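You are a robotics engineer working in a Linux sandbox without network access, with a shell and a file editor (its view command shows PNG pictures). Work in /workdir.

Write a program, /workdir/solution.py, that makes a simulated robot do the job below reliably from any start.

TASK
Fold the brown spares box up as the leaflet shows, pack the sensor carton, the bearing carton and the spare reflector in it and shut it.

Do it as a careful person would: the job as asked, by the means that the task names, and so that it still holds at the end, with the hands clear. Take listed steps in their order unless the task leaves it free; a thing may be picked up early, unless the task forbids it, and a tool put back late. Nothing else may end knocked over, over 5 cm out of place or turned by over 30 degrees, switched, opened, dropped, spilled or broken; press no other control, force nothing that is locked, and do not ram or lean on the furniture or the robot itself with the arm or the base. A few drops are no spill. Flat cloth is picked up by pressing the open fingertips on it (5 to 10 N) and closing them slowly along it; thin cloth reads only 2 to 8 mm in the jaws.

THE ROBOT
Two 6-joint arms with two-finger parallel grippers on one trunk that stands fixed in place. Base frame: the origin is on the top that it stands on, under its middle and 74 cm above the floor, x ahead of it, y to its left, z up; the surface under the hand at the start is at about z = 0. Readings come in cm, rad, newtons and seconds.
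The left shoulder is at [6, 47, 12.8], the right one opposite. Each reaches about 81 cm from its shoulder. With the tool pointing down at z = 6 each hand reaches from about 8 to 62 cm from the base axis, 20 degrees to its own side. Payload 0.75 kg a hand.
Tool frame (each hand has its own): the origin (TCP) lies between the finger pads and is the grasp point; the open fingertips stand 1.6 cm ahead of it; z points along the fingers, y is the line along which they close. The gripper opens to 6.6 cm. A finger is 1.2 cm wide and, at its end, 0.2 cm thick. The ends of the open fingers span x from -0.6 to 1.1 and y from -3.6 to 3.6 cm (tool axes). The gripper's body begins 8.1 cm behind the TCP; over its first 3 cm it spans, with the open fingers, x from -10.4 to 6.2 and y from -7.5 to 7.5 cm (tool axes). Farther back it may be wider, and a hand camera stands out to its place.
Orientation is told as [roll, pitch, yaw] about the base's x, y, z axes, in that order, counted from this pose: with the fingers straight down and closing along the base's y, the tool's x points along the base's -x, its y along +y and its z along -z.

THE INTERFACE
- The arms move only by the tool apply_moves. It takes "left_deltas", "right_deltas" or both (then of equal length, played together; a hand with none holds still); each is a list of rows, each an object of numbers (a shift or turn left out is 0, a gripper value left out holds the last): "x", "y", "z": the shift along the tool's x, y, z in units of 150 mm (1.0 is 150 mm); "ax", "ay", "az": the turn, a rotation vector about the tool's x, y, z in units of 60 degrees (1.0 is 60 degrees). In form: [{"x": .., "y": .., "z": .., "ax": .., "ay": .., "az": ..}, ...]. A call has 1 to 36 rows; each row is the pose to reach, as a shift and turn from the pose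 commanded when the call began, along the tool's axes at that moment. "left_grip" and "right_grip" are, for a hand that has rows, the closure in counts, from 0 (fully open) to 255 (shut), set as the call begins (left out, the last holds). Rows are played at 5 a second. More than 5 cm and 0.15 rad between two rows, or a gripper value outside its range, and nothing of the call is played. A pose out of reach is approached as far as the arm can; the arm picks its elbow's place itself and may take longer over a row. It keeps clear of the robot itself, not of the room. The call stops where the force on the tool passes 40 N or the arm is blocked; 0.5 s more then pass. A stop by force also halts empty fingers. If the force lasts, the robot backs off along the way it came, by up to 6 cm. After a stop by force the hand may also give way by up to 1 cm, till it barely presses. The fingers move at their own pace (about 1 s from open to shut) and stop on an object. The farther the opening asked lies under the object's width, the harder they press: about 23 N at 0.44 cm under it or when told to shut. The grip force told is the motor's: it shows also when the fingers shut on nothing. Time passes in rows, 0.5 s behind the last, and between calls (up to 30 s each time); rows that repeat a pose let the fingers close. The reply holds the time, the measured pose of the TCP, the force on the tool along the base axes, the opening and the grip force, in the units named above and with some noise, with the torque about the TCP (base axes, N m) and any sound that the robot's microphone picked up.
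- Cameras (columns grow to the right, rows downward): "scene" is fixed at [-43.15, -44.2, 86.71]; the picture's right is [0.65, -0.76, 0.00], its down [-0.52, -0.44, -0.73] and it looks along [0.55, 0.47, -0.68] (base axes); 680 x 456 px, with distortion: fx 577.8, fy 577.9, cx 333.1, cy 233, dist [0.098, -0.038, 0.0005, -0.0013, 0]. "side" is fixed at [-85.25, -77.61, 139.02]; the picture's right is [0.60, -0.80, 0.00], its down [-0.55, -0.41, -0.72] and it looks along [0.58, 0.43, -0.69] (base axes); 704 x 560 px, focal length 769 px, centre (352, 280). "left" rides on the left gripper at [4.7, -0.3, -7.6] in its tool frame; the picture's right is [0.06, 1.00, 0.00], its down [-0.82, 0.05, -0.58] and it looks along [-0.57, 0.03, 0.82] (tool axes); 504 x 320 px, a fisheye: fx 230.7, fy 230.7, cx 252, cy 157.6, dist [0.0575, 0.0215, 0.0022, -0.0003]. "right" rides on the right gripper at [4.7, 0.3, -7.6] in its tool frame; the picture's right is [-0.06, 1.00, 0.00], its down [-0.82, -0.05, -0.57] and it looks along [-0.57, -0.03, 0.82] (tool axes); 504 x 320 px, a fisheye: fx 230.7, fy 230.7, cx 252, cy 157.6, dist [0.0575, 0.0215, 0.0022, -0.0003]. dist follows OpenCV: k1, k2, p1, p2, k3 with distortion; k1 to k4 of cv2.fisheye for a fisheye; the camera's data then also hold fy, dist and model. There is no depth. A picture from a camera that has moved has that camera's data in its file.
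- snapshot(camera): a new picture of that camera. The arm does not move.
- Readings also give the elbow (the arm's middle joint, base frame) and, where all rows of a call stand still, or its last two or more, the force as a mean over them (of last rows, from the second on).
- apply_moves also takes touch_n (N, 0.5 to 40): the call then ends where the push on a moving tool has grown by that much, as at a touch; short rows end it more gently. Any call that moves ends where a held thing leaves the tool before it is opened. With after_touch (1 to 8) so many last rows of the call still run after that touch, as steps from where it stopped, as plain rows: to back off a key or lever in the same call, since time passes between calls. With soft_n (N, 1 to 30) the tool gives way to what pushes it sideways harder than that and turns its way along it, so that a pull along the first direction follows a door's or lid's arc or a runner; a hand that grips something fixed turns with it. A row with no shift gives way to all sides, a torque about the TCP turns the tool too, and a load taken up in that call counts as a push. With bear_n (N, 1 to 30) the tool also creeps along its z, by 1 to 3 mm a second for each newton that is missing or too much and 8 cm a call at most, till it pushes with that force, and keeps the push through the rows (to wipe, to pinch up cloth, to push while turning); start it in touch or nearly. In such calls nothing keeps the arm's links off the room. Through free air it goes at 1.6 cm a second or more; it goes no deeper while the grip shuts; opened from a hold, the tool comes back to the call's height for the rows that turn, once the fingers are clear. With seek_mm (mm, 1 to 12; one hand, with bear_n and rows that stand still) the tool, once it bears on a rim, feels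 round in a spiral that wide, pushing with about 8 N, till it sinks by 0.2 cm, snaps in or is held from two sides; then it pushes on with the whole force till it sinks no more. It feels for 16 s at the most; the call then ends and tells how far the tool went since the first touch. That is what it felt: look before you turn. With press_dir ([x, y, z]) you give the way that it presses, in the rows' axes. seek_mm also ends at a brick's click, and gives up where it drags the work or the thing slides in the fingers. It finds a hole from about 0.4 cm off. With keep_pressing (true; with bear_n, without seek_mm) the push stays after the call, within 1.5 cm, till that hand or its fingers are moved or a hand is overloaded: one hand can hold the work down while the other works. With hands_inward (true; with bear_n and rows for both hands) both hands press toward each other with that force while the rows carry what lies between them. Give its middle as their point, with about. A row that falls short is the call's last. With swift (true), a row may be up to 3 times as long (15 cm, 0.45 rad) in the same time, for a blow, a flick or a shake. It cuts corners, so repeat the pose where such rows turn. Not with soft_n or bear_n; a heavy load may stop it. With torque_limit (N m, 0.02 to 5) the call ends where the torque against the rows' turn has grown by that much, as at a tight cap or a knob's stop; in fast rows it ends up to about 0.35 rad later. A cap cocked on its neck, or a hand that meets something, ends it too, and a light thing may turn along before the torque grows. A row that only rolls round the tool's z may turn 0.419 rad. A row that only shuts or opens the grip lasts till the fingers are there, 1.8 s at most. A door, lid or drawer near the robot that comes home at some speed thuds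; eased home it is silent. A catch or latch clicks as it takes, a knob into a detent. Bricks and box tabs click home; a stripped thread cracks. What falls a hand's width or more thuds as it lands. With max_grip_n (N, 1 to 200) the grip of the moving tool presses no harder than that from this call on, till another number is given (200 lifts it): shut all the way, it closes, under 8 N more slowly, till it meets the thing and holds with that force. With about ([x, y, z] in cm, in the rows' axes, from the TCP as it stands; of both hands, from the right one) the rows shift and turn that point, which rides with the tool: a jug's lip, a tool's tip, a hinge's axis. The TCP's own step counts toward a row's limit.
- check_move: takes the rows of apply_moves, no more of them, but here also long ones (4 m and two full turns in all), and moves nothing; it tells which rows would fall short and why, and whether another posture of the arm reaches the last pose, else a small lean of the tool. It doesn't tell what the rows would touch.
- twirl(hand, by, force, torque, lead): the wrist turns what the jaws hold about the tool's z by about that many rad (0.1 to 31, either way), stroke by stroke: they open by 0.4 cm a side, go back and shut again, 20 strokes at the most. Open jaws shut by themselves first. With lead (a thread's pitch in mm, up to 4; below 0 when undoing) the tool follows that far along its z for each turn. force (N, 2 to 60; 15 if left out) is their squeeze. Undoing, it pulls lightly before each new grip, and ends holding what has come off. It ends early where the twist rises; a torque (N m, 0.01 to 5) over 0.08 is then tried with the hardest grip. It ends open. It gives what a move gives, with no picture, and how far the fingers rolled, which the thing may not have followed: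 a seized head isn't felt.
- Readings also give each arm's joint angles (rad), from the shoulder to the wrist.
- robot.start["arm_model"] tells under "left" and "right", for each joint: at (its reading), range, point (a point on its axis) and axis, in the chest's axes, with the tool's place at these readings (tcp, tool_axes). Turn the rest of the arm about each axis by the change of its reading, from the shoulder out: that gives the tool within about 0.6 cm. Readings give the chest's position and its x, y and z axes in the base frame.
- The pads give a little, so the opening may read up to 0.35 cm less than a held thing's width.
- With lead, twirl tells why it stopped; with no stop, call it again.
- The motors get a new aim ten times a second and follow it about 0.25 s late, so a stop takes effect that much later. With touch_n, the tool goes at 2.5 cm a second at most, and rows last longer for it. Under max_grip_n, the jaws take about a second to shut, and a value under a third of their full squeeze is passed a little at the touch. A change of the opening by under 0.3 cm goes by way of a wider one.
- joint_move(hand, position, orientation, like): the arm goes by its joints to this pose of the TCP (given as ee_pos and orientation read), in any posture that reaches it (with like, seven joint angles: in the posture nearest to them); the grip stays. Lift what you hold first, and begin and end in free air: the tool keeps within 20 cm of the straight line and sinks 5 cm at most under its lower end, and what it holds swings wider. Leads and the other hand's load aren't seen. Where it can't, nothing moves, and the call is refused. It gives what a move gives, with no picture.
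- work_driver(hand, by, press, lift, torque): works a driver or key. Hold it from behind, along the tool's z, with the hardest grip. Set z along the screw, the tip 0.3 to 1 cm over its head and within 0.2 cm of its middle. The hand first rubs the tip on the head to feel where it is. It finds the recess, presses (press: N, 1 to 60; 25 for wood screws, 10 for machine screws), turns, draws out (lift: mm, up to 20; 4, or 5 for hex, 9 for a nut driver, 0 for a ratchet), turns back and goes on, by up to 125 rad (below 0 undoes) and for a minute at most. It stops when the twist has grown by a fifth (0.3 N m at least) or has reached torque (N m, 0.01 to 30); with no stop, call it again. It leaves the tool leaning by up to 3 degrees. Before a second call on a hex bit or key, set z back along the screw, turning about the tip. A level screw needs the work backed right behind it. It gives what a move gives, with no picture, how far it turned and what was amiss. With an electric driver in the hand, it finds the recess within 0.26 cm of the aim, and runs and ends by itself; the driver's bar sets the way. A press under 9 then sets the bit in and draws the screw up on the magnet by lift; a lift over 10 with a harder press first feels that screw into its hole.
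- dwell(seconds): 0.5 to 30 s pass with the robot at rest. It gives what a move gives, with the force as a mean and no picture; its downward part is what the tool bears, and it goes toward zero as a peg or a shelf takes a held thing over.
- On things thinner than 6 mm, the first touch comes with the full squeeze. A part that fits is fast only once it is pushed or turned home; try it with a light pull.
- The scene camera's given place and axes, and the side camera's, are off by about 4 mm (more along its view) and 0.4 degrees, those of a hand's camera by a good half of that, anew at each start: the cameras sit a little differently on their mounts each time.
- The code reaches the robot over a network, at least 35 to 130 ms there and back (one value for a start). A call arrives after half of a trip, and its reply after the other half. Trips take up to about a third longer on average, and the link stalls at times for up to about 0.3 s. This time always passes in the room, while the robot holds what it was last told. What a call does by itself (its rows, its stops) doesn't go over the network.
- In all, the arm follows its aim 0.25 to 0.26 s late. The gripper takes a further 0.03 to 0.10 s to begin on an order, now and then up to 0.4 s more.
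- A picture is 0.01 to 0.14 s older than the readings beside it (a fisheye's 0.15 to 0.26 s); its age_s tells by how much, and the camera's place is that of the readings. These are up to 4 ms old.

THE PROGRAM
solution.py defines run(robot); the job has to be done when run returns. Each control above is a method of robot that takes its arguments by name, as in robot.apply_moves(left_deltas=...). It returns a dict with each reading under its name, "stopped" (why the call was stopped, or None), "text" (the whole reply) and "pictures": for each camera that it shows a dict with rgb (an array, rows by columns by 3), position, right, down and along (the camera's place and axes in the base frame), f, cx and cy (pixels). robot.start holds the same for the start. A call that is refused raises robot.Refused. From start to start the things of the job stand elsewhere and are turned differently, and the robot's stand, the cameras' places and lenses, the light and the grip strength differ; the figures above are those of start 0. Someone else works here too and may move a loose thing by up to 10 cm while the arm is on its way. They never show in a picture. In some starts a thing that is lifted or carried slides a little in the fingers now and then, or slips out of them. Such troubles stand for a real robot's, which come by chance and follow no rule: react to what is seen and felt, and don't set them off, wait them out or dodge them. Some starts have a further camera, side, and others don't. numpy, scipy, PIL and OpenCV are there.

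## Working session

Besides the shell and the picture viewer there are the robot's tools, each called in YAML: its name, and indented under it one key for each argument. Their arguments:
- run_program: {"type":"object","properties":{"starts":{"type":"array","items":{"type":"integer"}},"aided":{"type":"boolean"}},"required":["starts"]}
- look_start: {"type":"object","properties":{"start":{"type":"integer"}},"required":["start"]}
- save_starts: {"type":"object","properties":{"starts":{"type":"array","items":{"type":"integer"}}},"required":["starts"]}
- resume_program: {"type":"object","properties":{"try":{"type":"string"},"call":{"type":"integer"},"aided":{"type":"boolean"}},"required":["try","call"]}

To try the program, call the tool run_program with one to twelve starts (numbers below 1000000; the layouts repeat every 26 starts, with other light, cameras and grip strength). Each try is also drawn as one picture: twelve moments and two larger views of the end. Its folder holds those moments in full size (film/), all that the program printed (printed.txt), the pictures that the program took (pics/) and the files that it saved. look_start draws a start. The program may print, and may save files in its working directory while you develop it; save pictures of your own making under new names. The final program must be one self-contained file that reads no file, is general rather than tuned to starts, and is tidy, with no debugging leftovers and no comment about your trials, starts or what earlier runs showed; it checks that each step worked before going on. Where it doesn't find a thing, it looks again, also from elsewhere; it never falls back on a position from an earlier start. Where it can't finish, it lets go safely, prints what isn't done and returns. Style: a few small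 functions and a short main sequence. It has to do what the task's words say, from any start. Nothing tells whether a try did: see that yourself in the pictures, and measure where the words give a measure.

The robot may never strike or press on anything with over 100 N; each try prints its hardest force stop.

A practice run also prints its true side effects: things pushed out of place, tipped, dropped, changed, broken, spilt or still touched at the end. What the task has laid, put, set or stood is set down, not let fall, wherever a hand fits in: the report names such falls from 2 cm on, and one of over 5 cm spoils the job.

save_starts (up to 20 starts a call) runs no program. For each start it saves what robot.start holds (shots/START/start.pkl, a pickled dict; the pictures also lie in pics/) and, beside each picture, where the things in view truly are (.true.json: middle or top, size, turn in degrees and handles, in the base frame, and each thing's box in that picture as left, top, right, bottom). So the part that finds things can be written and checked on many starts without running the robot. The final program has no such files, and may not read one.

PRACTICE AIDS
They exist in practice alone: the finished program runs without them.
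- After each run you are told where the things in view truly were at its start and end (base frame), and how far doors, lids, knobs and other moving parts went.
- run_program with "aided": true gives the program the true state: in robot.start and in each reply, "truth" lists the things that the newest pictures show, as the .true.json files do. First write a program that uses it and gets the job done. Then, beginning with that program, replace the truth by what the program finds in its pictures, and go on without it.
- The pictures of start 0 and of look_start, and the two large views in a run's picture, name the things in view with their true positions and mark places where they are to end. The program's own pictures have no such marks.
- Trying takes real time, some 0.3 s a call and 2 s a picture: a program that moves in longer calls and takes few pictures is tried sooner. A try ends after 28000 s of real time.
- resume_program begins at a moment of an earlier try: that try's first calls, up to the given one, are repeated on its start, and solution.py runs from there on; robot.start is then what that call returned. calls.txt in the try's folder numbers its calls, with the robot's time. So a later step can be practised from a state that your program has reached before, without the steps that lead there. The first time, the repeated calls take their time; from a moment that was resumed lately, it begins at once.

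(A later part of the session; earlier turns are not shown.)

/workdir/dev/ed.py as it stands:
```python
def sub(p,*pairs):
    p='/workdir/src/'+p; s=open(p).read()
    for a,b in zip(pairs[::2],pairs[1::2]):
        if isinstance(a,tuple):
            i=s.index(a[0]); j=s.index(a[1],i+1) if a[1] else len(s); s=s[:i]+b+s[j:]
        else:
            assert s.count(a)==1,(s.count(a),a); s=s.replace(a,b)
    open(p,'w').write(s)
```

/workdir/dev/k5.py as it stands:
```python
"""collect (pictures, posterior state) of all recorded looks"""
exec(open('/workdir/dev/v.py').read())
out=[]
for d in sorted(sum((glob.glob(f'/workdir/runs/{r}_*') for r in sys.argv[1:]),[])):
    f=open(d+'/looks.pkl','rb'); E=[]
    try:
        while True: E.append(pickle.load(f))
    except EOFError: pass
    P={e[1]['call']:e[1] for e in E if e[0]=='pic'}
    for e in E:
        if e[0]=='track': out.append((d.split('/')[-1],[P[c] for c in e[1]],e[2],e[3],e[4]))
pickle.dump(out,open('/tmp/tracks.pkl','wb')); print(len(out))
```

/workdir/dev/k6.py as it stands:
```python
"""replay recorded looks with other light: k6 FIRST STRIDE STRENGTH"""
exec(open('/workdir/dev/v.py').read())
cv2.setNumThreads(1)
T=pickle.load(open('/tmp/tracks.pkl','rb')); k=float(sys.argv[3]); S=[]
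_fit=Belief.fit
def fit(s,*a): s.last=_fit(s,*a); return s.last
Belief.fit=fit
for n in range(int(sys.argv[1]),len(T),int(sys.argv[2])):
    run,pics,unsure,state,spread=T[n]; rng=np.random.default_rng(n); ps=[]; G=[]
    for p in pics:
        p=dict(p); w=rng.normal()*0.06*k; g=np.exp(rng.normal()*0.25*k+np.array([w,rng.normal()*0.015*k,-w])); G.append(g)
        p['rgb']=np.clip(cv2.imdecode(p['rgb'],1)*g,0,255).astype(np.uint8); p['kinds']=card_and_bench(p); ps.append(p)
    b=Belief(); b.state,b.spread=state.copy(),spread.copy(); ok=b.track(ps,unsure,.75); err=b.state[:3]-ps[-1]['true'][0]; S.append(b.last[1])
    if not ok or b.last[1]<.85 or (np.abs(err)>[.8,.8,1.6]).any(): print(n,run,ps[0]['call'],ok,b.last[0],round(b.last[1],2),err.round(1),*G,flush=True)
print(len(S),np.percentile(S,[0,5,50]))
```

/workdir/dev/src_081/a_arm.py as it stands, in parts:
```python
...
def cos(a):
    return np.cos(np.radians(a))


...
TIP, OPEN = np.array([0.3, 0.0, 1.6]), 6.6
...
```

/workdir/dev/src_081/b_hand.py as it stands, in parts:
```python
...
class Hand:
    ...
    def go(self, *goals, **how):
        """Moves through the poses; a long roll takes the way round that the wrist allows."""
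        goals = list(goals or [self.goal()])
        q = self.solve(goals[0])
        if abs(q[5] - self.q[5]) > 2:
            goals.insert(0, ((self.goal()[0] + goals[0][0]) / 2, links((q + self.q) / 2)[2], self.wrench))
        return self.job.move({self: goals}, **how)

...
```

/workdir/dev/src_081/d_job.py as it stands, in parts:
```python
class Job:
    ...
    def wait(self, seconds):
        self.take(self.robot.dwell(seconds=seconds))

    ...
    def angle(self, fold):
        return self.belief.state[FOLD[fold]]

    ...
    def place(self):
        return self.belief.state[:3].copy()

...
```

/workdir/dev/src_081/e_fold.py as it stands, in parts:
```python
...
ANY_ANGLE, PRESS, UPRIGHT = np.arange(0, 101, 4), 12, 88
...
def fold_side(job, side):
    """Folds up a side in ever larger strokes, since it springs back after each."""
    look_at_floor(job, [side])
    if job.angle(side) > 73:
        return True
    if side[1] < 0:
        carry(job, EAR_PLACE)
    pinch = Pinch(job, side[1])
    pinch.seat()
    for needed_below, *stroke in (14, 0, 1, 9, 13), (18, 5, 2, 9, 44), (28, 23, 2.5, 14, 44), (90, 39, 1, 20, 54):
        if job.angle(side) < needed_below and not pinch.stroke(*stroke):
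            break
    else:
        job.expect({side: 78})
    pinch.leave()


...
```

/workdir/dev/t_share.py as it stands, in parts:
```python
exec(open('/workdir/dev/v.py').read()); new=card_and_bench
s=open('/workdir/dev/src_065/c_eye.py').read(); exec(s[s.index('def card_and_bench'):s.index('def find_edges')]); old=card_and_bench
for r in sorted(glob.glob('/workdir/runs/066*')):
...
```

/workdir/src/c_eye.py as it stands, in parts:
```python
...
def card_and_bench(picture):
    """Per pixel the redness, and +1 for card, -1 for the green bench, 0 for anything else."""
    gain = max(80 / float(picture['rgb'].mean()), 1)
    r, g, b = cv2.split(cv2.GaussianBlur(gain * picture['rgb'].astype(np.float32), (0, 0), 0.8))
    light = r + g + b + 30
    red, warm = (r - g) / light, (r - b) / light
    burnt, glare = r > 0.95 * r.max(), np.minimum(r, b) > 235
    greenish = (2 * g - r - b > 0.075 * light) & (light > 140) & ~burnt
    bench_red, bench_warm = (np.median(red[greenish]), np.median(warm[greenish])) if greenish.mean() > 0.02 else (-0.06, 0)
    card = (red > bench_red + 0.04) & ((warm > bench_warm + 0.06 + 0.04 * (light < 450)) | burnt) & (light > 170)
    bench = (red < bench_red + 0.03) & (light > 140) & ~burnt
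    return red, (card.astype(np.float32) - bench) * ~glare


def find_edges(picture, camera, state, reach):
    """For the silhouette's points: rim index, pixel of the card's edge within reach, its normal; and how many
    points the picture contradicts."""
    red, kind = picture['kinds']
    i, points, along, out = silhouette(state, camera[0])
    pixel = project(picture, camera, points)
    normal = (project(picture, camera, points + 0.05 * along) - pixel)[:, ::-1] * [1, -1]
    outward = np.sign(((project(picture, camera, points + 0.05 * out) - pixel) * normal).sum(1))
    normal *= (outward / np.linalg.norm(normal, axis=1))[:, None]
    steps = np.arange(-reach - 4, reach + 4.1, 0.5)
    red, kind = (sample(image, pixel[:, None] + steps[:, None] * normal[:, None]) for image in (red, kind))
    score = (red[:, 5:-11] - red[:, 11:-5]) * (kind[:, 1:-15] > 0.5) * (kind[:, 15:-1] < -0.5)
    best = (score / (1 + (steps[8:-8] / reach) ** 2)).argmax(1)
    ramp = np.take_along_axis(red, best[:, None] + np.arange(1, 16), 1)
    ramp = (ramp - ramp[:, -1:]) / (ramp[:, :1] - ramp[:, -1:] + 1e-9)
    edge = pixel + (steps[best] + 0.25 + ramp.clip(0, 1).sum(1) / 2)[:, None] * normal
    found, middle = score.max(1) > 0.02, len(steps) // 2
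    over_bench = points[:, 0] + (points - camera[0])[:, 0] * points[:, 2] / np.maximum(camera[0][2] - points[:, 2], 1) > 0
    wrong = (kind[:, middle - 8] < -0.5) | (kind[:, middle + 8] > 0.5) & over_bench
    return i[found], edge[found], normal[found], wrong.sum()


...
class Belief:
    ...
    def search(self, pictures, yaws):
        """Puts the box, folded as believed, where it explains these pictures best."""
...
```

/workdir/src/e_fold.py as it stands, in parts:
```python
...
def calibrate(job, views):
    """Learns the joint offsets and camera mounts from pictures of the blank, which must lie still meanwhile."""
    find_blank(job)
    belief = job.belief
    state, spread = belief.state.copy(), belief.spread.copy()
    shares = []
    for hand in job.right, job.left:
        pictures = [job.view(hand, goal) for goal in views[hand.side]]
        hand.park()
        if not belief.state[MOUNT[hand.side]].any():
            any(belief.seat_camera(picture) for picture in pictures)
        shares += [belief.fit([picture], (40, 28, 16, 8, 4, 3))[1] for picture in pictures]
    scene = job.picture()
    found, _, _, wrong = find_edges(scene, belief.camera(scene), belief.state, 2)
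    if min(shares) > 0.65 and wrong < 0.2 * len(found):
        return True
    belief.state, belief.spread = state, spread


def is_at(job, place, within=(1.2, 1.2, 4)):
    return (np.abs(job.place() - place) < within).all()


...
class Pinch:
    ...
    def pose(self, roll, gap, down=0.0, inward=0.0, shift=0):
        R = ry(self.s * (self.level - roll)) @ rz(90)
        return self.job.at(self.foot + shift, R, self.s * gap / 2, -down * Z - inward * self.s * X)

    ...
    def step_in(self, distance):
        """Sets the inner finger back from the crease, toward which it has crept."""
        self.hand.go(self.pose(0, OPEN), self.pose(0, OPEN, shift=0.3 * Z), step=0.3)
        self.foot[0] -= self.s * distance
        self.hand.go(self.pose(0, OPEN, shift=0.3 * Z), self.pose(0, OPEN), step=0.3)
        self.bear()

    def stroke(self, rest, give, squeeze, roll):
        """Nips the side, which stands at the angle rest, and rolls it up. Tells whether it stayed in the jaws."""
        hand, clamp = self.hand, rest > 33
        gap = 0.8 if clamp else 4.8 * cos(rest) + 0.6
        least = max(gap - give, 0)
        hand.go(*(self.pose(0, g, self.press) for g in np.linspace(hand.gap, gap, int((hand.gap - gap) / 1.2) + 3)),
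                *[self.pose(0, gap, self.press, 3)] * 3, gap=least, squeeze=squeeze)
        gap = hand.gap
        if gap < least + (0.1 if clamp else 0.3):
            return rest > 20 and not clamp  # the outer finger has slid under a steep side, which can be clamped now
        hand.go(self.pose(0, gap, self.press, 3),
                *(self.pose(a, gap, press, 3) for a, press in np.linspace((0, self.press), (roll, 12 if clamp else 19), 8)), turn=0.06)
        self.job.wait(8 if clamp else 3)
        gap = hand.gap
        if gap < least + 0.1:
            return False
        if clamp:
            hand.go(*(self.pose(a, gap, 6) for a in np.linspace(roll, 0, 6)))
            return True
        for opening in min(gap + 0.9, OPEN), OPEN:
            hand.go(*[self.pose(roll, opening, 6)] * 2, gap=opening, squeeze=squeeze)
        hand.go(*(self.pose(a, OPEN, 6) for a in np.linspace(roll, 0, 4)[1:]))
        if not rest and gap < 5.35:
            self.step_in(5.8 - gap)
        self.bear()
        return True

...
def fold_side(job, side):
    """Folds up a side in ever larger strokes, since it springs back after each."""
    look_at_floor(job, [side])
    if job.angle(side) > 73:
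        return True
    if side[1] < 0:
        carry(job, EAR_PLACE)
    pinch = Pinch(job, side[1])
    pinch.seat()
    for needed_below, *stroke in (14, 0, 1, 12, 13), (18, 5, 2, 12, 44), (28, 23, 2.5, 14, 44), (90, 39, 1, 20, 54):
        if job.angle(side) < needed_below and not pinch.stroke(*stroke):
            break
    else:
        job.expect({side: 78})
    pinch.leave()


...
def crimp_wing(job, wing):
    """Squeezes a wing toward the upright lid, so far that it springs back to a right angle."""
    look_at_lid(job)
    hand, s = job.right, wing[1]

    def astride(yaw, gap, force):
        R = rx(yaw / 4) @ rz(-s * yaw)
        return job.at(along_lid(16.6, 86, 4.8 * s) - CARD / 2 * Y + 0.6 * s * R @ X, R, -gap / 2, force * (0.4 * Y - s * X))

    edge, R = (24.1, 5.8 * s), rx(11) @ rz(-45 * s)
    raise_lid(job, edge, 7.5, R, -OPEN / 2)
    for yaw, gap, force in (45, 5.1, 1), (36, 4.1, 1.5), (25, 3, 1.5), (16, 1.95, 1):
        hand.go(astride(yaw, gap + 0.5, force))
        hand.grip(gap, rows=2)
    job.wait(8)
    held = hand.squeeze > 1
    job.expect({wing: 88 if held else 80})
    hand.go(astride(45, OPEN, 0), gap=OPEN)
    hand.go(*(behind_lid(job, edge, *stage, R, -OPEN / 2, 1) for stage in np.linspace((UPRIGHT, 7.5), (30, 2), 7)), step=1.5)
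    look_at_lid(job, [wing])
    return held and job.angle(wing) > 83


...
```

View /workdir/pics/m.png

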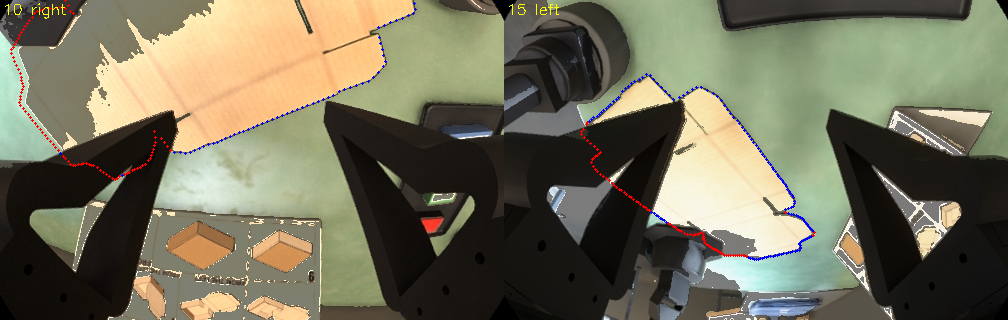

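```bash
cd /workdir && cp dev/src_081/e_fold.py src/e_fold.py && python3 - <<'E'
import sys; sys.path.insert(0,'/workdir/dev')
from ed import sub
sub('c_eye.py', "    return red, (card.astype(np.float32) - bench) * ~glare", "    return red, (np.maximum(card, burnt / 2) - bench).astype(np.float32) * ~glare",
 '"""Per pixel the redness, and +1 for card, -1 for the green bench, 0 for anything else."""','"""Per pixel the redness, and 1 for card, 0.5 for what may be overexposed card, -1 for the green bench, else 0."""',
 "(kind[:, 1:-15] > 0.5)","(kind[:, 1:-15] > 0.4)", "(kind[:, middle + 8] > 0.5)","(kind[:, middle + 8] > 0.6)")
sub('e_fold.py', "min(shares) > 0.65", "min(shares) > 0.55",
 ("        hand, clamp = self.hand, rest > 33","        self.job.wait(8 if clamp"), '''        hand, clamp = self.hand, rest > 33
        gap = 0.8 if clamp else 4.8 * cos(rest) + 0.6
        least = max(gap - give, 0)
        press, firm = (PRESS, PRESS) if rest > 20 else (16 if self.s > 0 else PRESS, 18)
        hand.go(*(self.pose(0, g, press) for g in np.linspace(hand.gap, gap, int((hand.gap - gap) / 1.2) + 3)),
                *[self.pose(0, gap, press, 3)] * 3, gap=least, squeeze=squeeze)
        gap = hand.gap
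        if gap < least + (0.1 if clamp else 0.3):
            return rest > 20 and not clamp  # the outer finger has slid under a steep side, which can be clamped now
        hand.go(*(self.pose(a, gap, np.interp(a, (0, 44), (press, firm)), 3) for a in np.r_[0, np.linspace(0, roll, 8)]), turn=0.06)
''',
 "        for opening in min(gap + 0.9, OPEN), OPEN:", "        if firm > PRESS:\n            hand.go(self.pose(roll, gap, PRESS - 1, 3))\n        for opening in min(gap + 0.9, OPEN), OPEN:",
 "self.step_in(5.8 - gap)","self.step_in(5.6 - gap)",
 "(14, 0, 1, 9, 13), (18, 5, 2, 9, 44)","(14, 0, 1, 12, 13), (18, 5, 2, 12, 44)")
E
python3 dev/k5.py 075 077 081 && (timeout 500 python3 dev/k6.py 1 14 0 > /tmp/a.txt & timeout 500 python3 dev/k6.py 8 14 1.3 > /tmp/b.txt; wait; cut -c1-120 /tmp/a.txt /tmp/b.txt); cat dev/k4.py | head -20
```

```text
1113
80 [0.89 0.96 1.  ]
386 077_start21 37 True 123 0.85 [ 0.7 -0.2 -0.3] [1.37 1.57 1.77] [0.87 0.9  0.92]
708 077_start32 350 False 79 0.71 [-0.3 -0.2 -1. ] [1.95 1.76 1.73] [0.71 0.8  0.93]
79 [0.71 0.94 1.  ]
exec(open('/workdir/dev/v.py').read())
for _f in ('b_hand','e_fold','f_pack'): exec(open(f'/workdir/src/{_f}.py').read())
class J: pass
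for s in map(int,sys.argv[1:]):
    T=truth(s); T=T if isinstance(T,dict) else {t['name']:t for t in T}
    t=T['brown spares box']; yaw=t['yaw']%360-180; true=np.r_[np.array(t['centre'][:2])+8.15*(rz(yaw)@Y)[:2]*0,yaw]
    p=prep(start(s)['pictures']['scene'],'scene'); b=Belief(); b.state[:3]=FLAT_PLACE
    b.search([p],np.arange(-180,180,5)); b.doubt(slice(0,3),[1.5,1.5,5]); r=b.fit([p]); j=J(); j.belief=b; o=[]
    for n,sp in SPARES.items():
        q=spot_spare(j,p,sp); o.append('None' if q is None else f"{np.linalg.norm(q[:2]-T[n]['centre'][:2]):.1f}" if n in T else '?')
    print(s,r[0],round(r[1],2),(b.state[:3]-true).round(1),*o,flush=True)
```

```bash
cd /workdir && ./C 081_start63 389 414 | cut -c1-150; python3 - <<'E'
import re,glob
for f in sorted(glob.glob('runs/0[78][157]_*/log.txt'))[1:]:
    on=0; out=''
    for l in open(f):
        m=re.match(r'# (\d+) ',l)
        if m: on=m[1] in('17','19'); out+=' ||'*on
        if not on: continue
        m=re.match(r'  (\d+) crimp_wing:(\d+) .*r \S+ \S+ F(\S+) w(\S+)(.*)',l)
        if m:
            a=re.search(r'W[+-]=(\d+)',m[5])
            if float(m[4].split('/')[0])<2.7: out+=' '+m[4]+(f'={a[1]}' if a else '')
        elif l.startswith('!!'): out+=' !'
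        elif l.startswith('V') and re.search(r'W[+-]=',l): out+=' V'+' '.join(re.findall(r'W[+-]=\S+',l))
    print(f[5:16],out[:250])
E
```

```text
  390 view:555 r -0.1,-9.9,21.9 e-0.1,0.1,-0.1 F2,3,1 w6.59/0
  391 view:556 r -0.1,-10.0,21.9 e-0.1,0.0,-0.1 F1,2,2 w6.59/0
V 393 ok 247 1.0 [19.5 -6.9  1. ] [-0.4 -0.2 -0. ] BW=37/36 FL=0/-16
  394 raise_lid:940 r -8.2,-27.1,12.1 e-0.1,-0.3,0.1 F-1,1,1 w6.59/0 box 20.0,-6.7,1.0
  395 raise_lid:941 r -8.1,-6.8,17.4 e0.0,0.1,0.2 F-2,-3,1 w6.57/0 BW=90 LID=12 FL=-118
  396 crimp_wing:986 r -7.3,-7.8,17.3 e-0.1,0.2,0.3 F-2,1,2 w6.55/0 LID=7
  397 crimp_wing:987 r -7.1,-7.9,17.2 e0.1,0.0,0.2 F-1,2,4 w5.21/5 W-=87
  398 crimp_wing:986 r -7.4,-7.5,17.2 e-0.8,0.5,0.3 F-0,2,1 w5.15/1 LID=10 FL=-66 W-=85
!! 398 crimp_wing:986 stopped in row 2 (right hand): the held thing left the tool; the commanded pose is now the measured one
  399 crimp_wing:986 l -0.6,0.4,0.2 e-0.4,0.1,-0.1 F-1,2,14 w0.00/13 r -7.3,-7.7,17.1 e-0.7,0.2,0.2 F-4,3,4 w5.21/2 box 20.3,-6.6,2.0 W-=90
  400 crimp_wing:987 r -7.3,-7.8,17.2 e-0.7,0.2,0.3 F-4,1,4 w4.29/12 BW=87 FL=-64 W-=105
  401 crimp_wing:986 r -7.2,-8.0,17.2 e-1.1,0.1,0.3 F-0,-0,0 w4.16/1 box 20.8,-6.7,4.0 LID=8 FL=-55 W-=101
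!! 401 crimp_wing:986 stopped in row 2 (right hand): the held thing left the tool; the commanded pose is now the measured one
  402 crimp_wing:986 l -0.1,0.4,0.2 e0.1,0.0,-0.1 F1,-2,8 w0.00/14 r -6.8,-8.1,17.1 e-0.8,0.0,0.3 F-5,-3,1 w4.16/1 W-=106
  403 crimp_wing:987 r -6.8,-8.0,17.1 e-0.8,0.1,0.3 F-6,-1,2 w3.06/3 BW=86 FL=-38 W-=116
  404 crimp_wing:986 r -6.9,-8.2,17.2 e-1.2,0.2,0.4 F-7,-1,4 w3.02/2 LID=10 FL=-41 W-=123
  405 crimp_wing:987 r -6.9,-8.2,17.2 e-1.2,0.2,0.4 F-1,1,0 w2.26/2 box 21.2,-6.6,5.0 FL=-24 W-=112
!! 405 crimp_wing:987 stopped in row 2 (right hand): the held thing left the tool; the commanded pose is now the measured one
  406 crimp_wing:987 l 0.4,0.4,0.2 e0.6,0.1,-0.1 F4,-4,14 w0.00/13 r -6.5,-8.3,17.1 e-0.8,0.1,0.3 F-4,-1,3 w1.84/2 BW=82 FL=-20 W-=115
  407 crimp_wing:988 l 0.4,0.4,0.2 e0.6,0.1,-0.1 F4,-3,14 w0.00/13 r -6.2,-8.3,17.1 e-0.5,0.1,0.3 F-5,-1,3 w1.90/2 box 21.4,-6.5,7.0 W-=122
  408 crimp_wing:991 r -7.6,-7.9,17.0 e-0.1,-0.3,-0.1 F1,1,0 w6.59/0 BW=88 FL=-36 W-=81
  409 crimp_wing:992 r -8.2,-28.1,10.5 e-0.1,-0.2,-0.1 F0,2,2 w6.59/0 BW=40
  410 view:555 r -8.1,-28.1,21.8 e0.1,-0.2,-0.2 F0,-1,-2 w6.59/0 FL=-38
  411 view:555 r -0.1,-10.1,22.1 e-0.1,-0.1,0.1 F-1,-2,-1 w6.59/0
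  412 view:556 r -0.1,-10.1,22.1 e-0.1,-0.1,0.1 F-1,-3,-2 w6.59/0
V 414 ok 246 0.95 [20.9 -6.6  6.6] [-0.4 -0.1 -0.4] BW=40/40 LID=0/9 W-=83/81 FL=0/-38
# 20 414 fold_flap [] 03:58:10
075_start10  || ! ! ! 2.07/2=147 ! 2.05/4=141 2.02/3 VW+=87/84 || ! ! ! 1.91/4=150 ! 2.00/3 2.00/3 VW-=89/88
075_start11 
075_start13  || 2.05/2=146 ! 1.82/3=153 1.98/2 VW+=90/90 || VW-=71/78 ! 2.01/3=146 ! 1.82/3=148 1.95/2=146 VW-=89/87
075_start14  || ! 1.73/4=153 1.97/2=149 VW+=88/87 || ! 2.23/2=146 ! 1.77/3=153 1.05/5=166 VW-=92/91
075_start15  || 2.00/3=153 2.00/3 VW+=93/91 || ! ! 2.30/1=145 ! 1.98/3=150 1.98/3 VW-=90/89
075_start17  || ! 2.29/2=142 ! 1.89/4=149 2.00/2 VW+=88/86 || ! 2.00/2=150 2.00/2 VW-=91/89
075_start18  || ! 2.32/2=144 ! 1.86/3=151 1.98/2 VW+=93/92 || ! ! 2.32/3=145 ! 1.67/3=154 1.18/3=166 VW-=90/90
075_start20 
075_start7/  || ! 2.22/2=144 ! 1.78/3=152 2.02/2=150 VW+=91/90 || 2.13/3=149 ! 2.33/2=145 1.69/4=153 VW-=90/89
075_start8/  || 2.28/3=141 ! 2.16/4=144 2.01/2=148 VW+=88/89 || ! 2.34/2=143 ! 1.92/2=148 1.95/3 VW-=89/87
077_start20  || ! 2.15/3=146 ! 1.91/3=150 1.95/3 VW+=90/89 || ! 2.30/2=145 ! 1.99/3=150 1.99/3 VW-=91/89
077_start21  || ! 1.97/4=148 1.97/4 VW+=89/88 || 2.32/2=144 ! 2.29/2 ! 2.03/3=148 2.03/2 VW-=92/88
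077_start22  || ! ! ! 2.05/3=148 2.05/3 VW+=89/88 || ! 2.27/2=148 ! 1.98/3=152 1.97/3 VW-=90/90
077_start23  || ! ! ! ! 1.97/4=147 1.97/3 VW+=89/88 || ! ! ! 1.94/0=81 1.94/0 VW-=83/81
077_start24  || ! 2.30/2=141 ! 1.87/2=149 1.96/2 VW+=90/88 || ! ! ! ! 2.32/2=141 ! 2.30/1 2.00/2=148 VW-=89/88
077_start25  || 2.31/2=144 ! 1.84/3=153 1.94/3 VW+=92/90 || 2.28/3=146 ! 2.28/3 1.97/2=149 VW-=89/88
077_start30  || ! 2.13/3=144 ! 1.82/4=149 1.86/2 VW+=90/89 || 2.28/2=147 ! 2.20/3 2.01/3=151 VW-=90/89
077_start31  || ! ! ! 2.07/3=147 ! 2.19/4=145 1.95/3=147 VW+=90/89 || 2.07/2=150 ! 1.89/4=152 1.86/3 VW-=89/87
077_start32 
077_start35  || ! 2.28/2=142 ! 1.96/3=147 1.96/3 VW+=88/87 || ! ! 2.30/2=146 ! 1.92/3=152 1.96/3 VW-=91/90
081_start32 
081_start52  || 2.07/2=147 ! 1.87/3=152 1.97/2 VW+=93/91 || ! ! 2.31/2=144 ! 2.11/3=146 1.73/3=153 VW-=91/90
081_start53  || 1.98/2=149 2.01/2 VW+=88/86 || ! 1.77/4=154 1.95/2 VW-=94/92
081_start54 
081_start55  || ! 2.02/4=148 2.02/3 VW+=89/88 || VW-=90/76 2.05/4=148 2.02/4 VW-=91/89
081_start63  || ! ! 1.99/4=149 1.98/3 VW+=91/89 || ! ! 2.26/2=112 ! 1.84/2=115 1.90/2=122 VW-=83/81
081_start64  || ! 2.06/4=143 2.02/4=145 VW+=88/86 || ! ! 2.33/2=145 ! 2.04/3=149 2.04/3 VW-=90/88
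081_start68  || 1.83/4=151 1.53/4=157 VW+=90/89 || ! ! 2.25/2=148 ! 1.85/4=154 2.04/2=151 VW-=92/91
081_start71  || ! ! 1.97/1=147 ! 1.89/3 1.90/3=150 VW+=90/88 || 2.34/2=144 ! 2.02/2=149 2.02/3 VW-=90/88
081_start75  || ! 2.31/2=143 ! 1.86/4=150 1.74/3=153 VW+=91/90 || 2.25/2=148 ! 1.86/3=153 2.04/2=149 VW-=92/90
```

```bash
cd /workdir && python3 - <<'E'
import re,glob,numpy as np
o=[]
for f in sorted(glob.glob('runs/0[78][157]_*/log.txt'))[1:]:
    on=0; P=[]
    for l in open(f):
        m=re.match(r'# (\d+) ',l)
        if m:
            if on and len(P)>1: d=P[-1]-P[0]; o.append(f'{d[0]:.1f},{d[2]:.1f}')
            on=m[1] in('17','19'); P=[]
        if on and l.startswith('V'): P.append(np.array(re.search(r'\[([^]]*)\]',l)[1].split(),float))
print(*o)
E
```

```text
-0.5,-3.2 0.0,1.0 -0.1,-0.6 0.3,2.4 -0.1,-1.3 0.3,2.0 0.0,-0.1 -0.4,5.5 -0.1,-0.5 0.0,0.3 0.0,-0.5 0.1,0.5 -0.2,-0.5 0.1,1.4 -0.5,-1.9 0.2,1.2 -0.2,-0.4 0.1,1.2 -0.3,-0.8 0.2,0.6 0.0,-0.5 0.1,0.2 -0.2,-0.9 0.0,0.8 -0.1,-0.3 0.3,1.9 -0.1,-0.6 0.0,1.9 -0.3,-1.7 0.1,0.4 -0.3,-1.0 0.1,0.4 -0.1,-0.8 0.1,0.4 -0.1,-0.6 0.1,1.5 0.0,-0.1 0.1,0.1 -0.3,-1.0 0.0,1.6 0.1,0.2 1.4,5.6 -0.3,-1.0 0.2,0.9 0.0,-0.3 0.0,0.1 -0.2,-0.6 0.2,0.4 -0.3,-1.2 0.1,0.5
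```

```bash
cd /workdir && python3 - <<'E'
import sys; sys.path.insert(0,'/workdir/dev')
from ed import sub
sub('e_fold.py', "    hand, s = job.right, wing[1]\n\n    def astride", "    hand, s, place = job.right, wing[1], job.place()\n\n    def astride",
 "    return held and job.angle(wing) > 83", "    return held and is_at(job, place, (0.7, 1.5, 3.5)) and job.angle(wing) > 85")
E
./mk 99
```

```text
(no output)
```

run_program:
  starts: [32,108,109,111,112,113,117,119,124,125,128,129]
  aided: true

```text
start 32: the program ran to its end; ended at 1187 s after 517 calls; force stops 0; side effects: spares box is still touched; picture: runs/084_start32/film.png
truly, at the start (base frame, cm): brown spares box middle [11.3, -23.0, 0.2], turned -144.0 degrees; sensor carton middle [18.3, 10.1, 1.5], turned 109.0 degrees; brown spares box inside top [11.4, -23.2, 0.3], turned -144.0 degrees; bearing carton middle [26.0, 12.3, 1.4], turned 109.0 degrees; spare reflector middle [33.7, 14.5, 1.3], turned 102.0 degrees; spares tray middle [26.0, 12.3, 0.7], turned 106.0 degrees; leaflet middle [50.0, -22.8, 13.3], turned -80.0 degrees; brown spares box left lid wing middle [31.8, -33.9, 0.2], turned to 0.0 degrees (shut 90.0, open 0.0); brown spares box left back ear middle [26.4, -24.9, 0.2], turned to 0.0 degrees (shut 90.0, open 0.0); brown spares box left front ear middle [13.8, -7.8, 0.2], turned to -0.0 degrees (shut 90.0, open 0.0); brown spares box left side middle [20.2, -16.5, 0.2], turned to 0.0 degrees (shut 90.0, open 0.0); brown spares box lid middle [23.5, -39.6, 0.2], turned to 0.0 degrees (shut 90.0, open 0.0); brown spares box back wall middle [17.5, -31.6, 0.2], turned to -0.0 degrees (shut 90.0, open 0.0); brown spares box lid flap middle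 [29.2, -47.4, 0.2], turned to 0.0 degrees (shut 90.0, open 0.0); orange wiper middle [35.2, 35.7, 1.9], its own corners [[25.3, 33.6, 2.6], [26.5, 41.3, 0.1], [45.1, 45.6, 0.1], [32.3, 31.2, 1.0]], 28% lying open; brown spares box right lid wing middle [15.6, -45.9, 0.2], turned to 0.0 degrees (shut 90.0, open 0.0)
truly, at the end (base frame, cm): brown spares box middle [19.6, -6.5, 0.2], turned -179.0 degrees; sensor carton middle [18.3, 10.2, 1.5], turned 109.0 degrees; brown spares box inside top [19.6, -6.6, 0.3], turned -179.0 degrees; bearing carton middle [26.0, 12.4, 1.4], turned 109.0 degrees; spare reflector middle [33.7, 14.5, 1.3], turned 102.0 degrees; brown spares box inner wall middle [19.5, 1.0, 2.7], turned to 99.8 degrees (shut 90.0, open 0.0); brown spares box front wall middle [19.5, 1.7, 2.6], turned to 89.5 degrees (shut 90.0, open 0.0); brown spares box wall top middle [19.5, 1.4, 5.0], turned to 79.2 degrees (shut 90.0, open 0.0); brown spares box left side middle [28.3, -6.3, 2.6], turned to 88.7 degrees (shut 90.0, open 0.0); brown spares box left front ear middle [25.2, 1.5, 2.6], turned to 89.6 degrees (shut 90.0, open 0.0); brown spares box right front ear middle [13.7, 1.3, 2.6], turned to 89.6 degrees (shut 90.0, open 0.0); brown spares box right side middle [10.9, -6.6, 2.6], turned to 88.7 degrees (shut 90.0, open 0.0); brown spares box left back ear middle [25.7, -14.2, 2.6], turned to 88.8 degrees (shut 90.0, open 0.0); brown spares box right back ear middle [13.7, -14.4, 2.6], turned to 89.0 degrees (shut 90.0, open 0.0); brown spares box back wall middle [19.8, -16.4, 1.8], turned to 42.6 degrees (shut 90.0, open 0.0); brown spares box lid middle [19.9, -23.8, 8.6], turned to 0.2 degrees (shut 90.0, open 0.0)
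truly, parts that move: brown spares box left lid wing turns from 90 (shut) to 0 (open) degrees: 0 at the start, -0.1 to 150.8 on the way, 89.6 at the end; brown spares box left back ear turns from 90 (shut) to 0 (open) degrees: 0 at the start, -0.8 to 149.7 on the way, 88.8 at the end; brown spares box left front ear turns from 90 (shut) to 0 (open) degrees: -0 at the start, -1.1 to 149.4 on the way, 89.6 at the end; brown spares box left side turns from 90 (shut) to 0 (open) degrees: 0 at the start, 0 to 132.4 on the way, 88.7 at the end; brown spares box lid turns from 90 (shut) to 0 (open) degrees: 0 at the start, -0.8 to 6.9 on the way, 0.2 at the end; brown spares box back wall turns from 90 (shut) to 0 (open) degrees: -0 at the start, -1.6 to 90.5 on the way, 42.6 at the end; brown spares box lid flap turns from 90 (shut) to 0 (open) degrees: 0 at the start, -18.1 to 0.3 on the way, -4.4 at the end; brown spares box right lid wing turns from 90 (shut) to 0 (open) degrees: 0 at the start, 0 to 157.9 on the way, 91 at the end

start 108: the program ran to its end; ended at 1262 s after 597 calls; force stops 0; side effects: none; picture: runs/084_start108/film.png
truly, at the start (base frame, cm): brown spares box middle [13.9, -18.1, 0.2], turned -169.0 degrees; sensor carton middle [26.3, 10.7, 1.5], turned 110.0 degrees; brown spares box inside top [13.9, -18.2, 0.3], turned -169.0 degrees; bearing carton middle [34.0, 13.0, 1.4], turned 110.0 degrees; spare reflector middle [41.6, 15.4, 1.3], turned 103.0 degrees; leaflet middle [49.0, -21.3, 13.3], turned -89.0 degrees; spares tray middle [34.0, 13.0, 0.7], turned 107.0 degrees; brown spares box left side middle [24.8, -15.9, 0.2], turned to 0.0 degrees (shut 90.0, open 0.0); brown spares box left back ear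 middle [26.8, -26.2, 0.2], turned to 0.0 degrees (shut 90.0, open 0.0); orange wiper middle [35.2, 35.7, 1.9], its own corners [[25.3, 33.6, 2.6], [26.5, 41.3, 0.1], [45.1, 45.6, 0.1], [32.3, 31.2, 1.0]], 28% lying open; brown spares box left front ear middle [22.6, -5.3, 0.2], turned to -0.0 degrees (shut 90.0, open 0.0); brown spares box left lid wing middle [27.9, -36.6, 0.2], turned to 0.0 degrees (shut 90.0, open 0.0); brown spares box back wall middle [16.0, -28.4, 0.2], turned to -0.0 degrees (shut 90.0, open 0.0); blue t-shirt middle [57.2, 37.6, 4.6], its own corners (two of the hem, then the upper outer ends) [[47.3, 41.9, 0.2], [50.5, 40.0, 0.1], [47.5, 33.6, 3.1], [47.5, 35.1, 0.4]], the middle of its top edge [63.0, 35.4, 7.9], 13% lying open; brown spares box front wall middle [11.8, -7.7, 0.2], turned to -0.0 degrees (shut 90.0, open 0.0); brown spares box lid middle [18.0, -38.3, 0.2], turned to 0.0 degrees (shut 90.0, open 0.0)
truly, at the end (base frame, cm): brown spares box middle [19.4, -5.5, 0.2], turned 179.0 degrees; sensor carton middle [16.2, -8.5, 1.4], turned 178.0 degrees; brown spares box inside top [19.4, -5.6, 0.3], turned 179.0 degrees; bearing carton middle [23.9, -5.7, 1.3], turned -1.0 degrees; spare reflector middle [16.3, -3.0, 1.2], turned -1.0 degrees; orange wiper middle [35.2, 35.7, 1.9], its own corners [[25.3, 33.6, 2.6], [26.5, 41.3, 0.1], [45.1, 45.6, 0.1], [32.3, 31.2, 1.0]], 28% lying open; blue t-shirt middle [57.2, 37.6, 4.6], its own corners (two of the hem, then the upper outer ends) [[47.3, 41.9, 0.2], [50.5, 40.0, 0.1], [47.5, 33.6, 3.1], [47.5, 35.1, 0.4]], the middle of its top edge [63.0, 35.4, 7.9], 13% lying open; leaflet middle [49.0, -21.3, 13.3], turned -89.0 degrees; brown spares box left back ear middle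 [25.2, -13.4, 2.6], turned to 89.4 degrees (shut 90.0, open 0.0); brown spares box back wall middle [19.2, -13.7, 2.6], turned to 87.5 degrees (shut 90.0, open 0.0); brown spares box right back ear middle [13.3, -13.2, 2.6], turned to 89.4 degrees (shut 90.0, open 0.0); spares tray middle [34.0, 13.2, 0.7], turned 106.0 degrees; brown spares box lid middle [19.4, -6.2, 4.7], turned to 94.4 degrees (shut 90.0, open 0.0); brown spares box left lid wing middle [27.6, -6.1, 2.8], turned to 87.8 degrees (shut 90.0, open 0.0); brown spares box left side middle [28.0, -5.6, 2.6], turned to 89.6 degrees (shut 90.0, open 0.0); brown spares box right lid wing middle [11.2, -5.8, 2.8], turned to 92.4 degrees (shut 90.0, open 0.0)
truly, parts that move: brown spares box left side turns from 90 (shut) to 0 (open) degrees: 0 at the start, 0 to 130.2 on the way, 89.6 at the end; brown spares box left back ear turns from 90 (shut) to 0 (open) degrees: 0 at the start, 0 to 148.6 on the way, 89.4 at the end; brown spares box left front ear turns from 90 (shut) to 0 (open) degrees: -0 at the start, -1.1 to 146.5 on the way, 89.6 at the end; brown spares box left lid wing turns from 90 (shut) to 0 (open) degrees: 0 at the start, -0.2 to 146.4 on the way, 87.8 at the end; brown spares box back wall turns from 90 (shut) to 0 (open) degrees: -0 at the start, -1.6 to 90.5 on the way, 87.5 at the end; brown spares box front wall turns from 90 (shut) to 0 (open) degrees: -0 at the start, -2.3 to 90.5 on the way, 89.5 at the end; brown spares box lid turns from 90 (shut) to 0 (open) degrees: 0 at the start, -1 to 94.4 on the way, 94.4 at the end; brown spares box wall top turns from 90 (shut) to 0 (open) degrees: -0 at the start, -0.4 to 98.4 on the way, 80.1 at the end

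start 109: the program ran to its end; ended at 1268 s after 641 calls; force stops 0; side effects: none; picture: runs/084_start109/film.png
truly, at the start (base frame, cm): brown spares box middle [20.8, -12.3, 0.2], turned -170.0 degrees; sensor carton middle [9.0, 15.6, 1.5], turned 178.0 degrees; brown spares box inside top [20.8, -12.4, 0.3], turned -170.0 degrees; bearing carton middle [9.6, 23.6, 1.4], turned 178.0 degrees; spare reflector middle [10.3, 31.6, 1.3], turned 171.0 degrees; brown spares box lid flap middle [25.8, -42.1, 0.2], turned to 0.0 degrees (shut 90.0, open 0.0); brown spares box left lid wing middle [34.2, -31.2, 0.2], turned to 0.0 degrees (shut 90.0, open 0.0); brown spares box lid middle [24.2, -32.6, 0.2], turned to 0.0 degrees (shut 90.0, open 0.0); orange wiper middle [35.2, 40.7, 1.9], its own corners [[25.3, 38.6, 2.6], [26.5, 46.3, 0.1], [45.1, 50.6, 0.1], [32.3, 36.2, 1.0]], 28% lying open; brown spares box left back ear middle [33.4, -20.8, 0.2], turned to 0.0 degrees (shut 90.0, open 0.0); brown spares box right lid wing middle [14.4, -34.6, 0.2], turned to 0.0 degrees (shut 90.0, open 0.0); brown spares box back wall middle [22.6, -22.7, 0.2], turned to -0.0 degrees (shut 90.0, open 0.0); blue t-shirt middle [57.2, 42.6, 4.6], its own corners (two of the hem, then the upper outer ends) [[47.3, 46.9, 0.2], [50.5, 45.0, 0.1], [47.5, 38.6, 3.1], [47.5, 40.1, 0.4]], the middle of its top edge [63.0, 40.4, 7.9], 13% lying open; leaflet middle [47.1, -11.3, 13.3], turned -79.0 degrees; brown spares box right back ear middle [11.7, -24.5, 0.2], turned to 0.0 degrees (shut 90.0, open 0.0); spares tray middle [9.6, 23.6, 0.7], turned 175.0 degrees
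truly, at the end (base frame, cm): brown spares box middle [19.5, -5.6, 0.2], turned -179.0 degrees; sensor carton middle [17.1, -8.5, 1.4], turned -179.0 degrees; brown spares box inside top [19.5, -5.7, 0.3], turned -179.0 degrees; bearing carton middle [23.4, -6.0, 1.3], turned 180.0 degrees; spare reflector middle [17.1, -3.2, 1.2], turned -178.0 degrees; orange wiper middle [35.2, 40.7, 1.9], its own corners [[25.3, 38.6, 2.6], [26.5, 46.3, 0.1], [45.1, 50.6, 0.1], [32.3, 36.2, 1.0]], 28% lying open; blue t-shirt middle [57.2, 42.6, 4.6], its own corners (two of the hem, then the upper outer ends) [[47.3, 46.9, 0.2], [50.5, 45.0, 0.1], [47.5, 38.6, 3.1], [47.5, 40.1, 0.4]], the middle of its top edge [63.0, 40.4, 7.9], 13% lying open; brown spares box left back ear middle [25.6, -13.3, 2.6], turned to 89.4 degrees (shut 90.0, open 0.0); brown spares box back wall middle [19.6, -13.8, 2.6], turned to 87.5 degrees (shut 90.0, open 0.0); brown spares box right back ear middle [13.7, -13.5, 2.6], turned to 89.4 degrees (shut 90.0, open 0.0); leaflet middle [47.7, -11.3, 13.3], turned -80.0 degrees; spares tray middle [9.6, 23.6, 0.7], turned 175.0 degrees; brown spares box lid middle [19.5, -6.3, 4.7], turned to 94.3 degrees (shut 90.0, open 0.0); brown spares box left lid wing middle [27.8, -5.9, 2.9], turned to 87.8 degrees (shut 90.0, open 0.0); brown spares box left side middle [28.2, -5.4, 2.6], turned to 89.6 degrees (shut 90.0, open 0.0); brown spares box right lid wing middle [11.3, -6.2, 2.9], turned to 88.6 degrees (shut 90.0, open 0.0)
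truly, parts that move: brown spares box lid flap turns from 90 (shut) to 0 (open) degrees: 0 at the start, -16.5 to 135.7 on the way, 85.4 at the end; brown spares box left lid wing turns from 90 (shut) to 0 (open) degrees: 0 at the start, -0.2 to 150.9 on the way, 87.8 at the end; brown spares box lid turns from 90 (shut) to 0 (open) degrees: 0 at the start, -1 to 94.3 on the way, 94.3 at the end; brown spares box left back ear turns from 90 (shut) to 0 (open) degrees: 0 at the start, -0.2 to 150.4 on the way, 89.4 at the end; brown spares box right lid wing turns from 90 (shut) to 0 (open) degrees: 0 at the start, 0 to 148.8 on the way, 88.6 at the end; brown spares box back wall turns from 90 (shut) to 0 (open) degrees: -0 at the start, -1.2 to 90.7 on the way, 87.5 at the end; brown spares box right back ear turns from 90 (shut) to 0 (open) degrees: 0 at the start, -0.4 to 149.2 on the way, 89.4 at the end; brown spares box right side turns from 90 (shut) to 0 (open) degrees: 0 at the start, 0 to 131.8 on the way, 89.6 at the end

start 111: the program ran to its end; ended at 1272 s after 604 calls; force stops 0; side effects: none; picture: runs/084_start111/film.png
truly, at the start (base frame, cm): brown spares box middle [7.3, -16.9, 0.2], turned 167.0 degrees; sensor carton middle [25.7, 15.9, 1.5], turned -80.0 degrees; brown spares box inside top [7.3, -17.1, 0.3], turned 167.0 degrees; bearing carton middle [17.8, 14.9, 1.4], turned -80.0 degrees; spare reflector middle [9.9, 14.0, 1.3], turned -87.0 degrees; brown spares box left front ear middle [20.5, -8.9, 0.2], turned to -0.0 degrees (shut 90.0, open 0.0); leaflet middle [47.4, -14.0, 13.3], turned -100.0 degrees; spares tray middle [17.8, 14.9, 0.7], turned -83.0 degrees; brown spares box left side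 middle [18.1, -19.4, 0.2], turned to -0.0 degrees (shut 90.0, open 0.0); brown spares box front wall middle [9.7, -6.6, 0.2], turned to -0.0 degrees (shut 90.0, open 0.0); brown spares box wall top middle [10.3, -4.0, 0.2], turned to -0.0 degrees (shut 90.0, open 0.0); orange wiper middle [35.2, 35.7, 1.9], its own corners [[25.3, 33.6, 2.6], [26.5, 41.3, 0.1], [45.1, 45.6, 0.1], [32.3, 31.2, 1.0]], 28% lying open; brown spares box inner wall middle [10.9, -1.3, 0.2], turned to 0.0 degrees (shut 90.0, open 0.0); brown spares box left back ear middle [15.7, -29.7, 0.2], turned to 0.0 degrees (shut 90.0, open 0.0); brown spares box back wall middle [4.9, -27.2, 0.2], turned to -0.0 degrees (shut 90.0, open 0.0); brown spares box right front ear middle [-1.1, -4.0, 0.2], turned to -0.0 degrees (shut 90.0, open 0.0)
truly, at the end (base frame, cm): brown spares box middle [19.6, -7.1, 0.2], turned 180.0 degrees; sensor carton middle [16.2, -10.1, 1.4], turned 0.0 degrees; brown spares box inside top [19.6, -7.3, 0.3], turned 180.0 degrees; bearing carton middle [24.3, -7.5, 1.3], turned -91.0 degrees; spare reflector middle [16.8, -4.6, 1.2], turned 0.0 degrees; orange wiper middle [35.2, 35.7, 1.9], its own corners [[25.3, 33.6, 2.6], [26.5, 41.3, 0.1], [45.1, 45.6, 0.1], [32.3, 31.2, 1.0]], 28% lying open; blue t-shirt middle [57.2, 37.6, 4.6], its own corners (two of the hem, then the upper outer ends) [[47.3, 41.9, 0.2], [50.5, 40.0, 0.1], [47.5, 33.6, 3.1], [47.5, 35.1, 0.4]], the middle of its top edge [63.0, 35.4, 7.9], 13% lying open; brown spares box left back ear middle [25.6, -15.0, 2.6], turned to 89.4 degrees (shut 90.0, open 0.0); brown spares box back wall middle [19.6, -15.4, 2.6], turned to 87.5 degrees (shut 90.0, open 0.0); brown spares box right back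 ear middle [13.6, -15.0, 2.6], turned to 89.4 degrees (shut 90.0, open 0.0); leaflet middle [47.4, -14.0, 13.3], turned -100.0 degrees; brown spares box lid middle [19.6, -7.9, 4.7], turned to 94.6 degrees (shut 90.0, open 0.0); brown spares box left lid wing middle [27.8, -7.6, 2.8], turned to 90.2 degrees (shut 90.0, open 0.0); brown spares box left side middle [28.3, -7.2, 2.6], turned to 89.6 degrees (shut 90.0, open 0.0); spares tray middle [17.8, 14.9, 0.7], turned -83.0 degrees; brown spares box right lid wing middle [11.3, -7.6, 2.8], turned to 88.0 degrees (shut 90.0, open 0.0)
truly, parts that move: brown spares box left front ear turns from 90 (shut) to 0 (open) degrees: -0 at the start, -1 to 146.6 on the way, 89.6 at the end; brown spares box left side turns from 90 (shut) to 0 (open) degrees: -0 at the start, -0 to 132.3 on the way, 89.6 at the end; brown spares box front wall turns from 90 (shut) to 0 (open) degrees: -0 at the start, -1.6 to 90.6 on the way, 89.5 at the end; brown spares box wall top turns from 90 (shut) to 0 (open) degrees: -0 at the start, -0.3 to 98.4 on the way, 80.7 at the end; brown spares box inner wall turns from 90 (shut) to 0 (open) degrees: 0 at the start, 0 to 109 on the way, 98.3 at the end; brown spares box left back ear turns from 90 (shut) to 0 (open) degrees: 0 at the start, 0 to 148.4 on the way, 89.4 at the end; brown spares box back wall turns from 90 (shut) to 0 (open) degrees: -0 at the start, -1.5 to 90.6 on the way, 87.5 at the end; brown spares box right front ear turns from 90 (shut) to 0 (open) degrees: -0 at the start, -0.8 to 148.7 on the way, 89.6 at the end

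start 112: the program ran to its end; ended at 1083 s after 416 calls; force stops 0; side effects: spares box is still touched; picture: runs/084_start112/film.png
truly, at the start (base frame, cm): brown spares box middle [11.2, -17.6, 0.2], turned 148.0 degrees; sensor carton middle [27.6, 16.2, 1.5], turned -84.0 degrees; brown spares box inside top [11.2, -17.7, 0.3], turned 148.0 degrees; bearing carton middle [19.6, 15.7, 1.4], turned -84.0 degrees; spare reflector middle [11.6, 15.2, 1.3], turned -91.0 degrees; leaflet middle [46.9, -22.8, 13.3], turned -96.0 degrees; brown spares box left front ear middle [26.3, -14.3, 0.2], turned to -0.0 degrees (shut 90.0, open 0.0); orange wiper middle [35.2, 35.7, 1.9], its own corners [[25.3, 33.6, 2.6], [26.5, 41.3, 0.1], [45.1, 45.6, 0.1], [32.3, 31.2, 1.0]], 28% lying open; brown spares box inner wall middle [19.7, -4.0, 0.2], turned to 0.0 degrees (shut 90.0, open 0.0); brown spares box wall top middle [18.3, -6.3, 0.2], turned to -0.0 degrees (shut 90.0, open 0.0); brown spares box left side middle [20.6, -23.4, 0.2], turned to -0.0 degrees (shut 90.0, open 0.0); brown spares box front wall middle [16.8, -8.6, 0.2], turned to -0.0 degrees (shut 90.0, open 0.0); spares tray middle [19.6, 15.7, 0.7], turned -87.0 degrees; blue t-shirt middle [57.2, 37.6, 4.6], its own corners (two of the hem, then the upper outer ends) [[47.3, 41.9, 0.2], [50.5, 40.0, 0.1], [47.5, 33.6, 3.1], [47.5, 35.1, 0.4]], the middle of its top edge [63.0, 35.4, 7.9], 13% lying open; brown spares box left back ear middle [15.1, -32.4, 0.2], turned to 0.0 degrees (shut 90.0, open 0.0); brown spares box right front ear middle [7.5, -2.6, 0.2], turned to -0.0 degrees (shut 90.0, open 0.0)
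truly, at the end (base frame, cm): brown spares box middle [12.6, 2.3, 4.7], turned 153.0 degrees; sensor carton middle [27.6, 16.2, 1.5], turned -84.0 degrees; brown spares box inside top [12.6, 2.1, 4.9], turned 153.0 degrees; bearing carton middle [19.6, 15.7, 1.4], turned -84.0 degrees; spare reflector middle [11.6, 15.2, 1.3], turned -91.0 degrees; orange wiper middle [35.2, 35.7, 1.9], its own corners [[25.3, 33.6, 2.6], [26.5, 41.3, 0.1], [45.1, 45.6, 0.1], [32.3, 31.2, 1.0]], 28% lying open; leaflet middle [46.9, -22.8, 13.3], turned -96.0 degrees; blue t-shirt middle [57.2, 37.6, 4.6], its own corners (two of the hem, then the upper outer ends) [[47.3, 41.9, 0.2], [50.5, 40.0, 0.1], [47.5, 33.6, 3.1], [47.5, 35.1, 0.4]], the middle of its top edge [63.0, 35.4, 7.9], 13% lying open; brown spares box left lid wing middle [11.5, -20.7, 1.2], turned to 0.5 degrees (shut 90.0, open 0.0); brown spares box lid flap middle [-0.5, -25.0, 6.2], turned to 0.9 degrees (shut 90.0, open 0.0); brown spares box lid middle [3.7, -16.3, 5.8], turned to -1.0 degrees (shut 90.0, open 0.0); brown spares box wall top middle [19.1, 11.8, 7.5], turned to 40.4 degrees (shut 90.0, open 0.0); brown spares box left back ear middle [15.4, -7.9, 4.8], turned to 86.3 degrees (shut 90.0, open 0.0); spares tray middle [19.6, 15.7, 0.7], turned -87.0 degrees; brown spares box inner wall middle [18.6, 9.6, 8.6], turned to 71.6 degrees (shut 90.0, open 0.0); brown spares box front wall middle [17.5, 10.7, 5.7], turned to 51.2 degrees (shut 90.0, open 0.0)
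truly, parts that move: brown spares box left front ear turns from 90 (shut) to 0 (open) degrees: -0 at the start, -1.1 to 146 on the way, 85.3 at the end; brown spares box inner wall turns from 90 (shut) to 0 (open) degrees: 0 at the start, 0 to 134.3 on the way, 71.6 at the end; brown spares box wall top turns from 90 (shut) to 0 (open) degrees: -0 at the start, -0.4 to 94.3 on the way, 40.4 at the end; brown spares box left side turns from 90 (shut) to 0 (open) degrees: -0 at the start, -0 to 132.3 on the way, 81.7 at the end; brown spares box front wall turns from 90 (shut) to 0 (open) degrees: -0 at the start, -2.1 to 90.8 on the way, 51.2 at the end; brown spares box left back ear turns from 90 (shut) to 0 (open) degrees: 0 at the start, 0 to 147.4 on the way, 86.3 at the end; brown spares box right front ear turns from 90 (shut) to 0 (open) degrees: -0 at the start, -1.1 to 149.3 on the way, 85.4 at the end; brown spares box back wall turns from 90 (shut) to 0 (open) degrees: -0 at the start, -11.6 to 0.5 on the way, -1.4 at the end

start 113: the program ran to its end; ended at 1170 s after 568 calls; force stops 0; side effects: none; picture: runs/084_start113/film.png
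truly, at the start (base frame, cm): brown spares box middle [17.3, -22.3, 0.2], turned -175.0 degrees; sensor carton middle [34.7, 11.8, 1.5], turned -91.0 degrees; brown spares box inside top [17.3, -22.5, 0.3], turned -175.0 degrees; bearing carton middle [26.7, 12.4, 1.4], turned -91.0 degrees; spare reflector middle [18.7, 13.0, 1.3], turned -98.0 degrees; leaflet middle [48.7, -24.8, 13.3], turned -94.0 degrees; spares tray middle [26.7, 12.4, 0.7], turned -94.0 degrees; brown spares box left back ear middle [29.2, -31.8, 0.2], turned to 0.0 degrees (shut 90.0, open 0.0); brown spares box left lid wing middle [29.1, -42.3, 0.2], turned to 0.0 degrees (shut 90.0, open 0.0); brown spares box left side middle [28.3, -21.3, 0.2], turned to 0.0 degrees (shut 90.0, open 0.0); brown spares box left front ear middle [27.3, -10.6, 0.2], turned to -0.0 degrees (shut 90.0, open 0.0); brown spares box inner wall middle [15.9, -6.3, 0.2], turned to 0.0 degrees (shut 90.0, open 0.0); brown spares box wall top middle [16.1, -9.0, 0.2], turned to -0.0 degrees (shut 90.0, open 0.0); brown spares box back wall middle [18.2, -32.8, 0.2], turned to -0.0 degrees (shut 90.0, open 0.0); brown spares box front wall middle [16.3, -11.7, 0.2], turned to -0.0 degrees (shut 90.0, open 0.0); brown spares box lid middle [19.0, -42.8, 0.2], turned to 0.0 degrees (shut 90.0, open 0.0)
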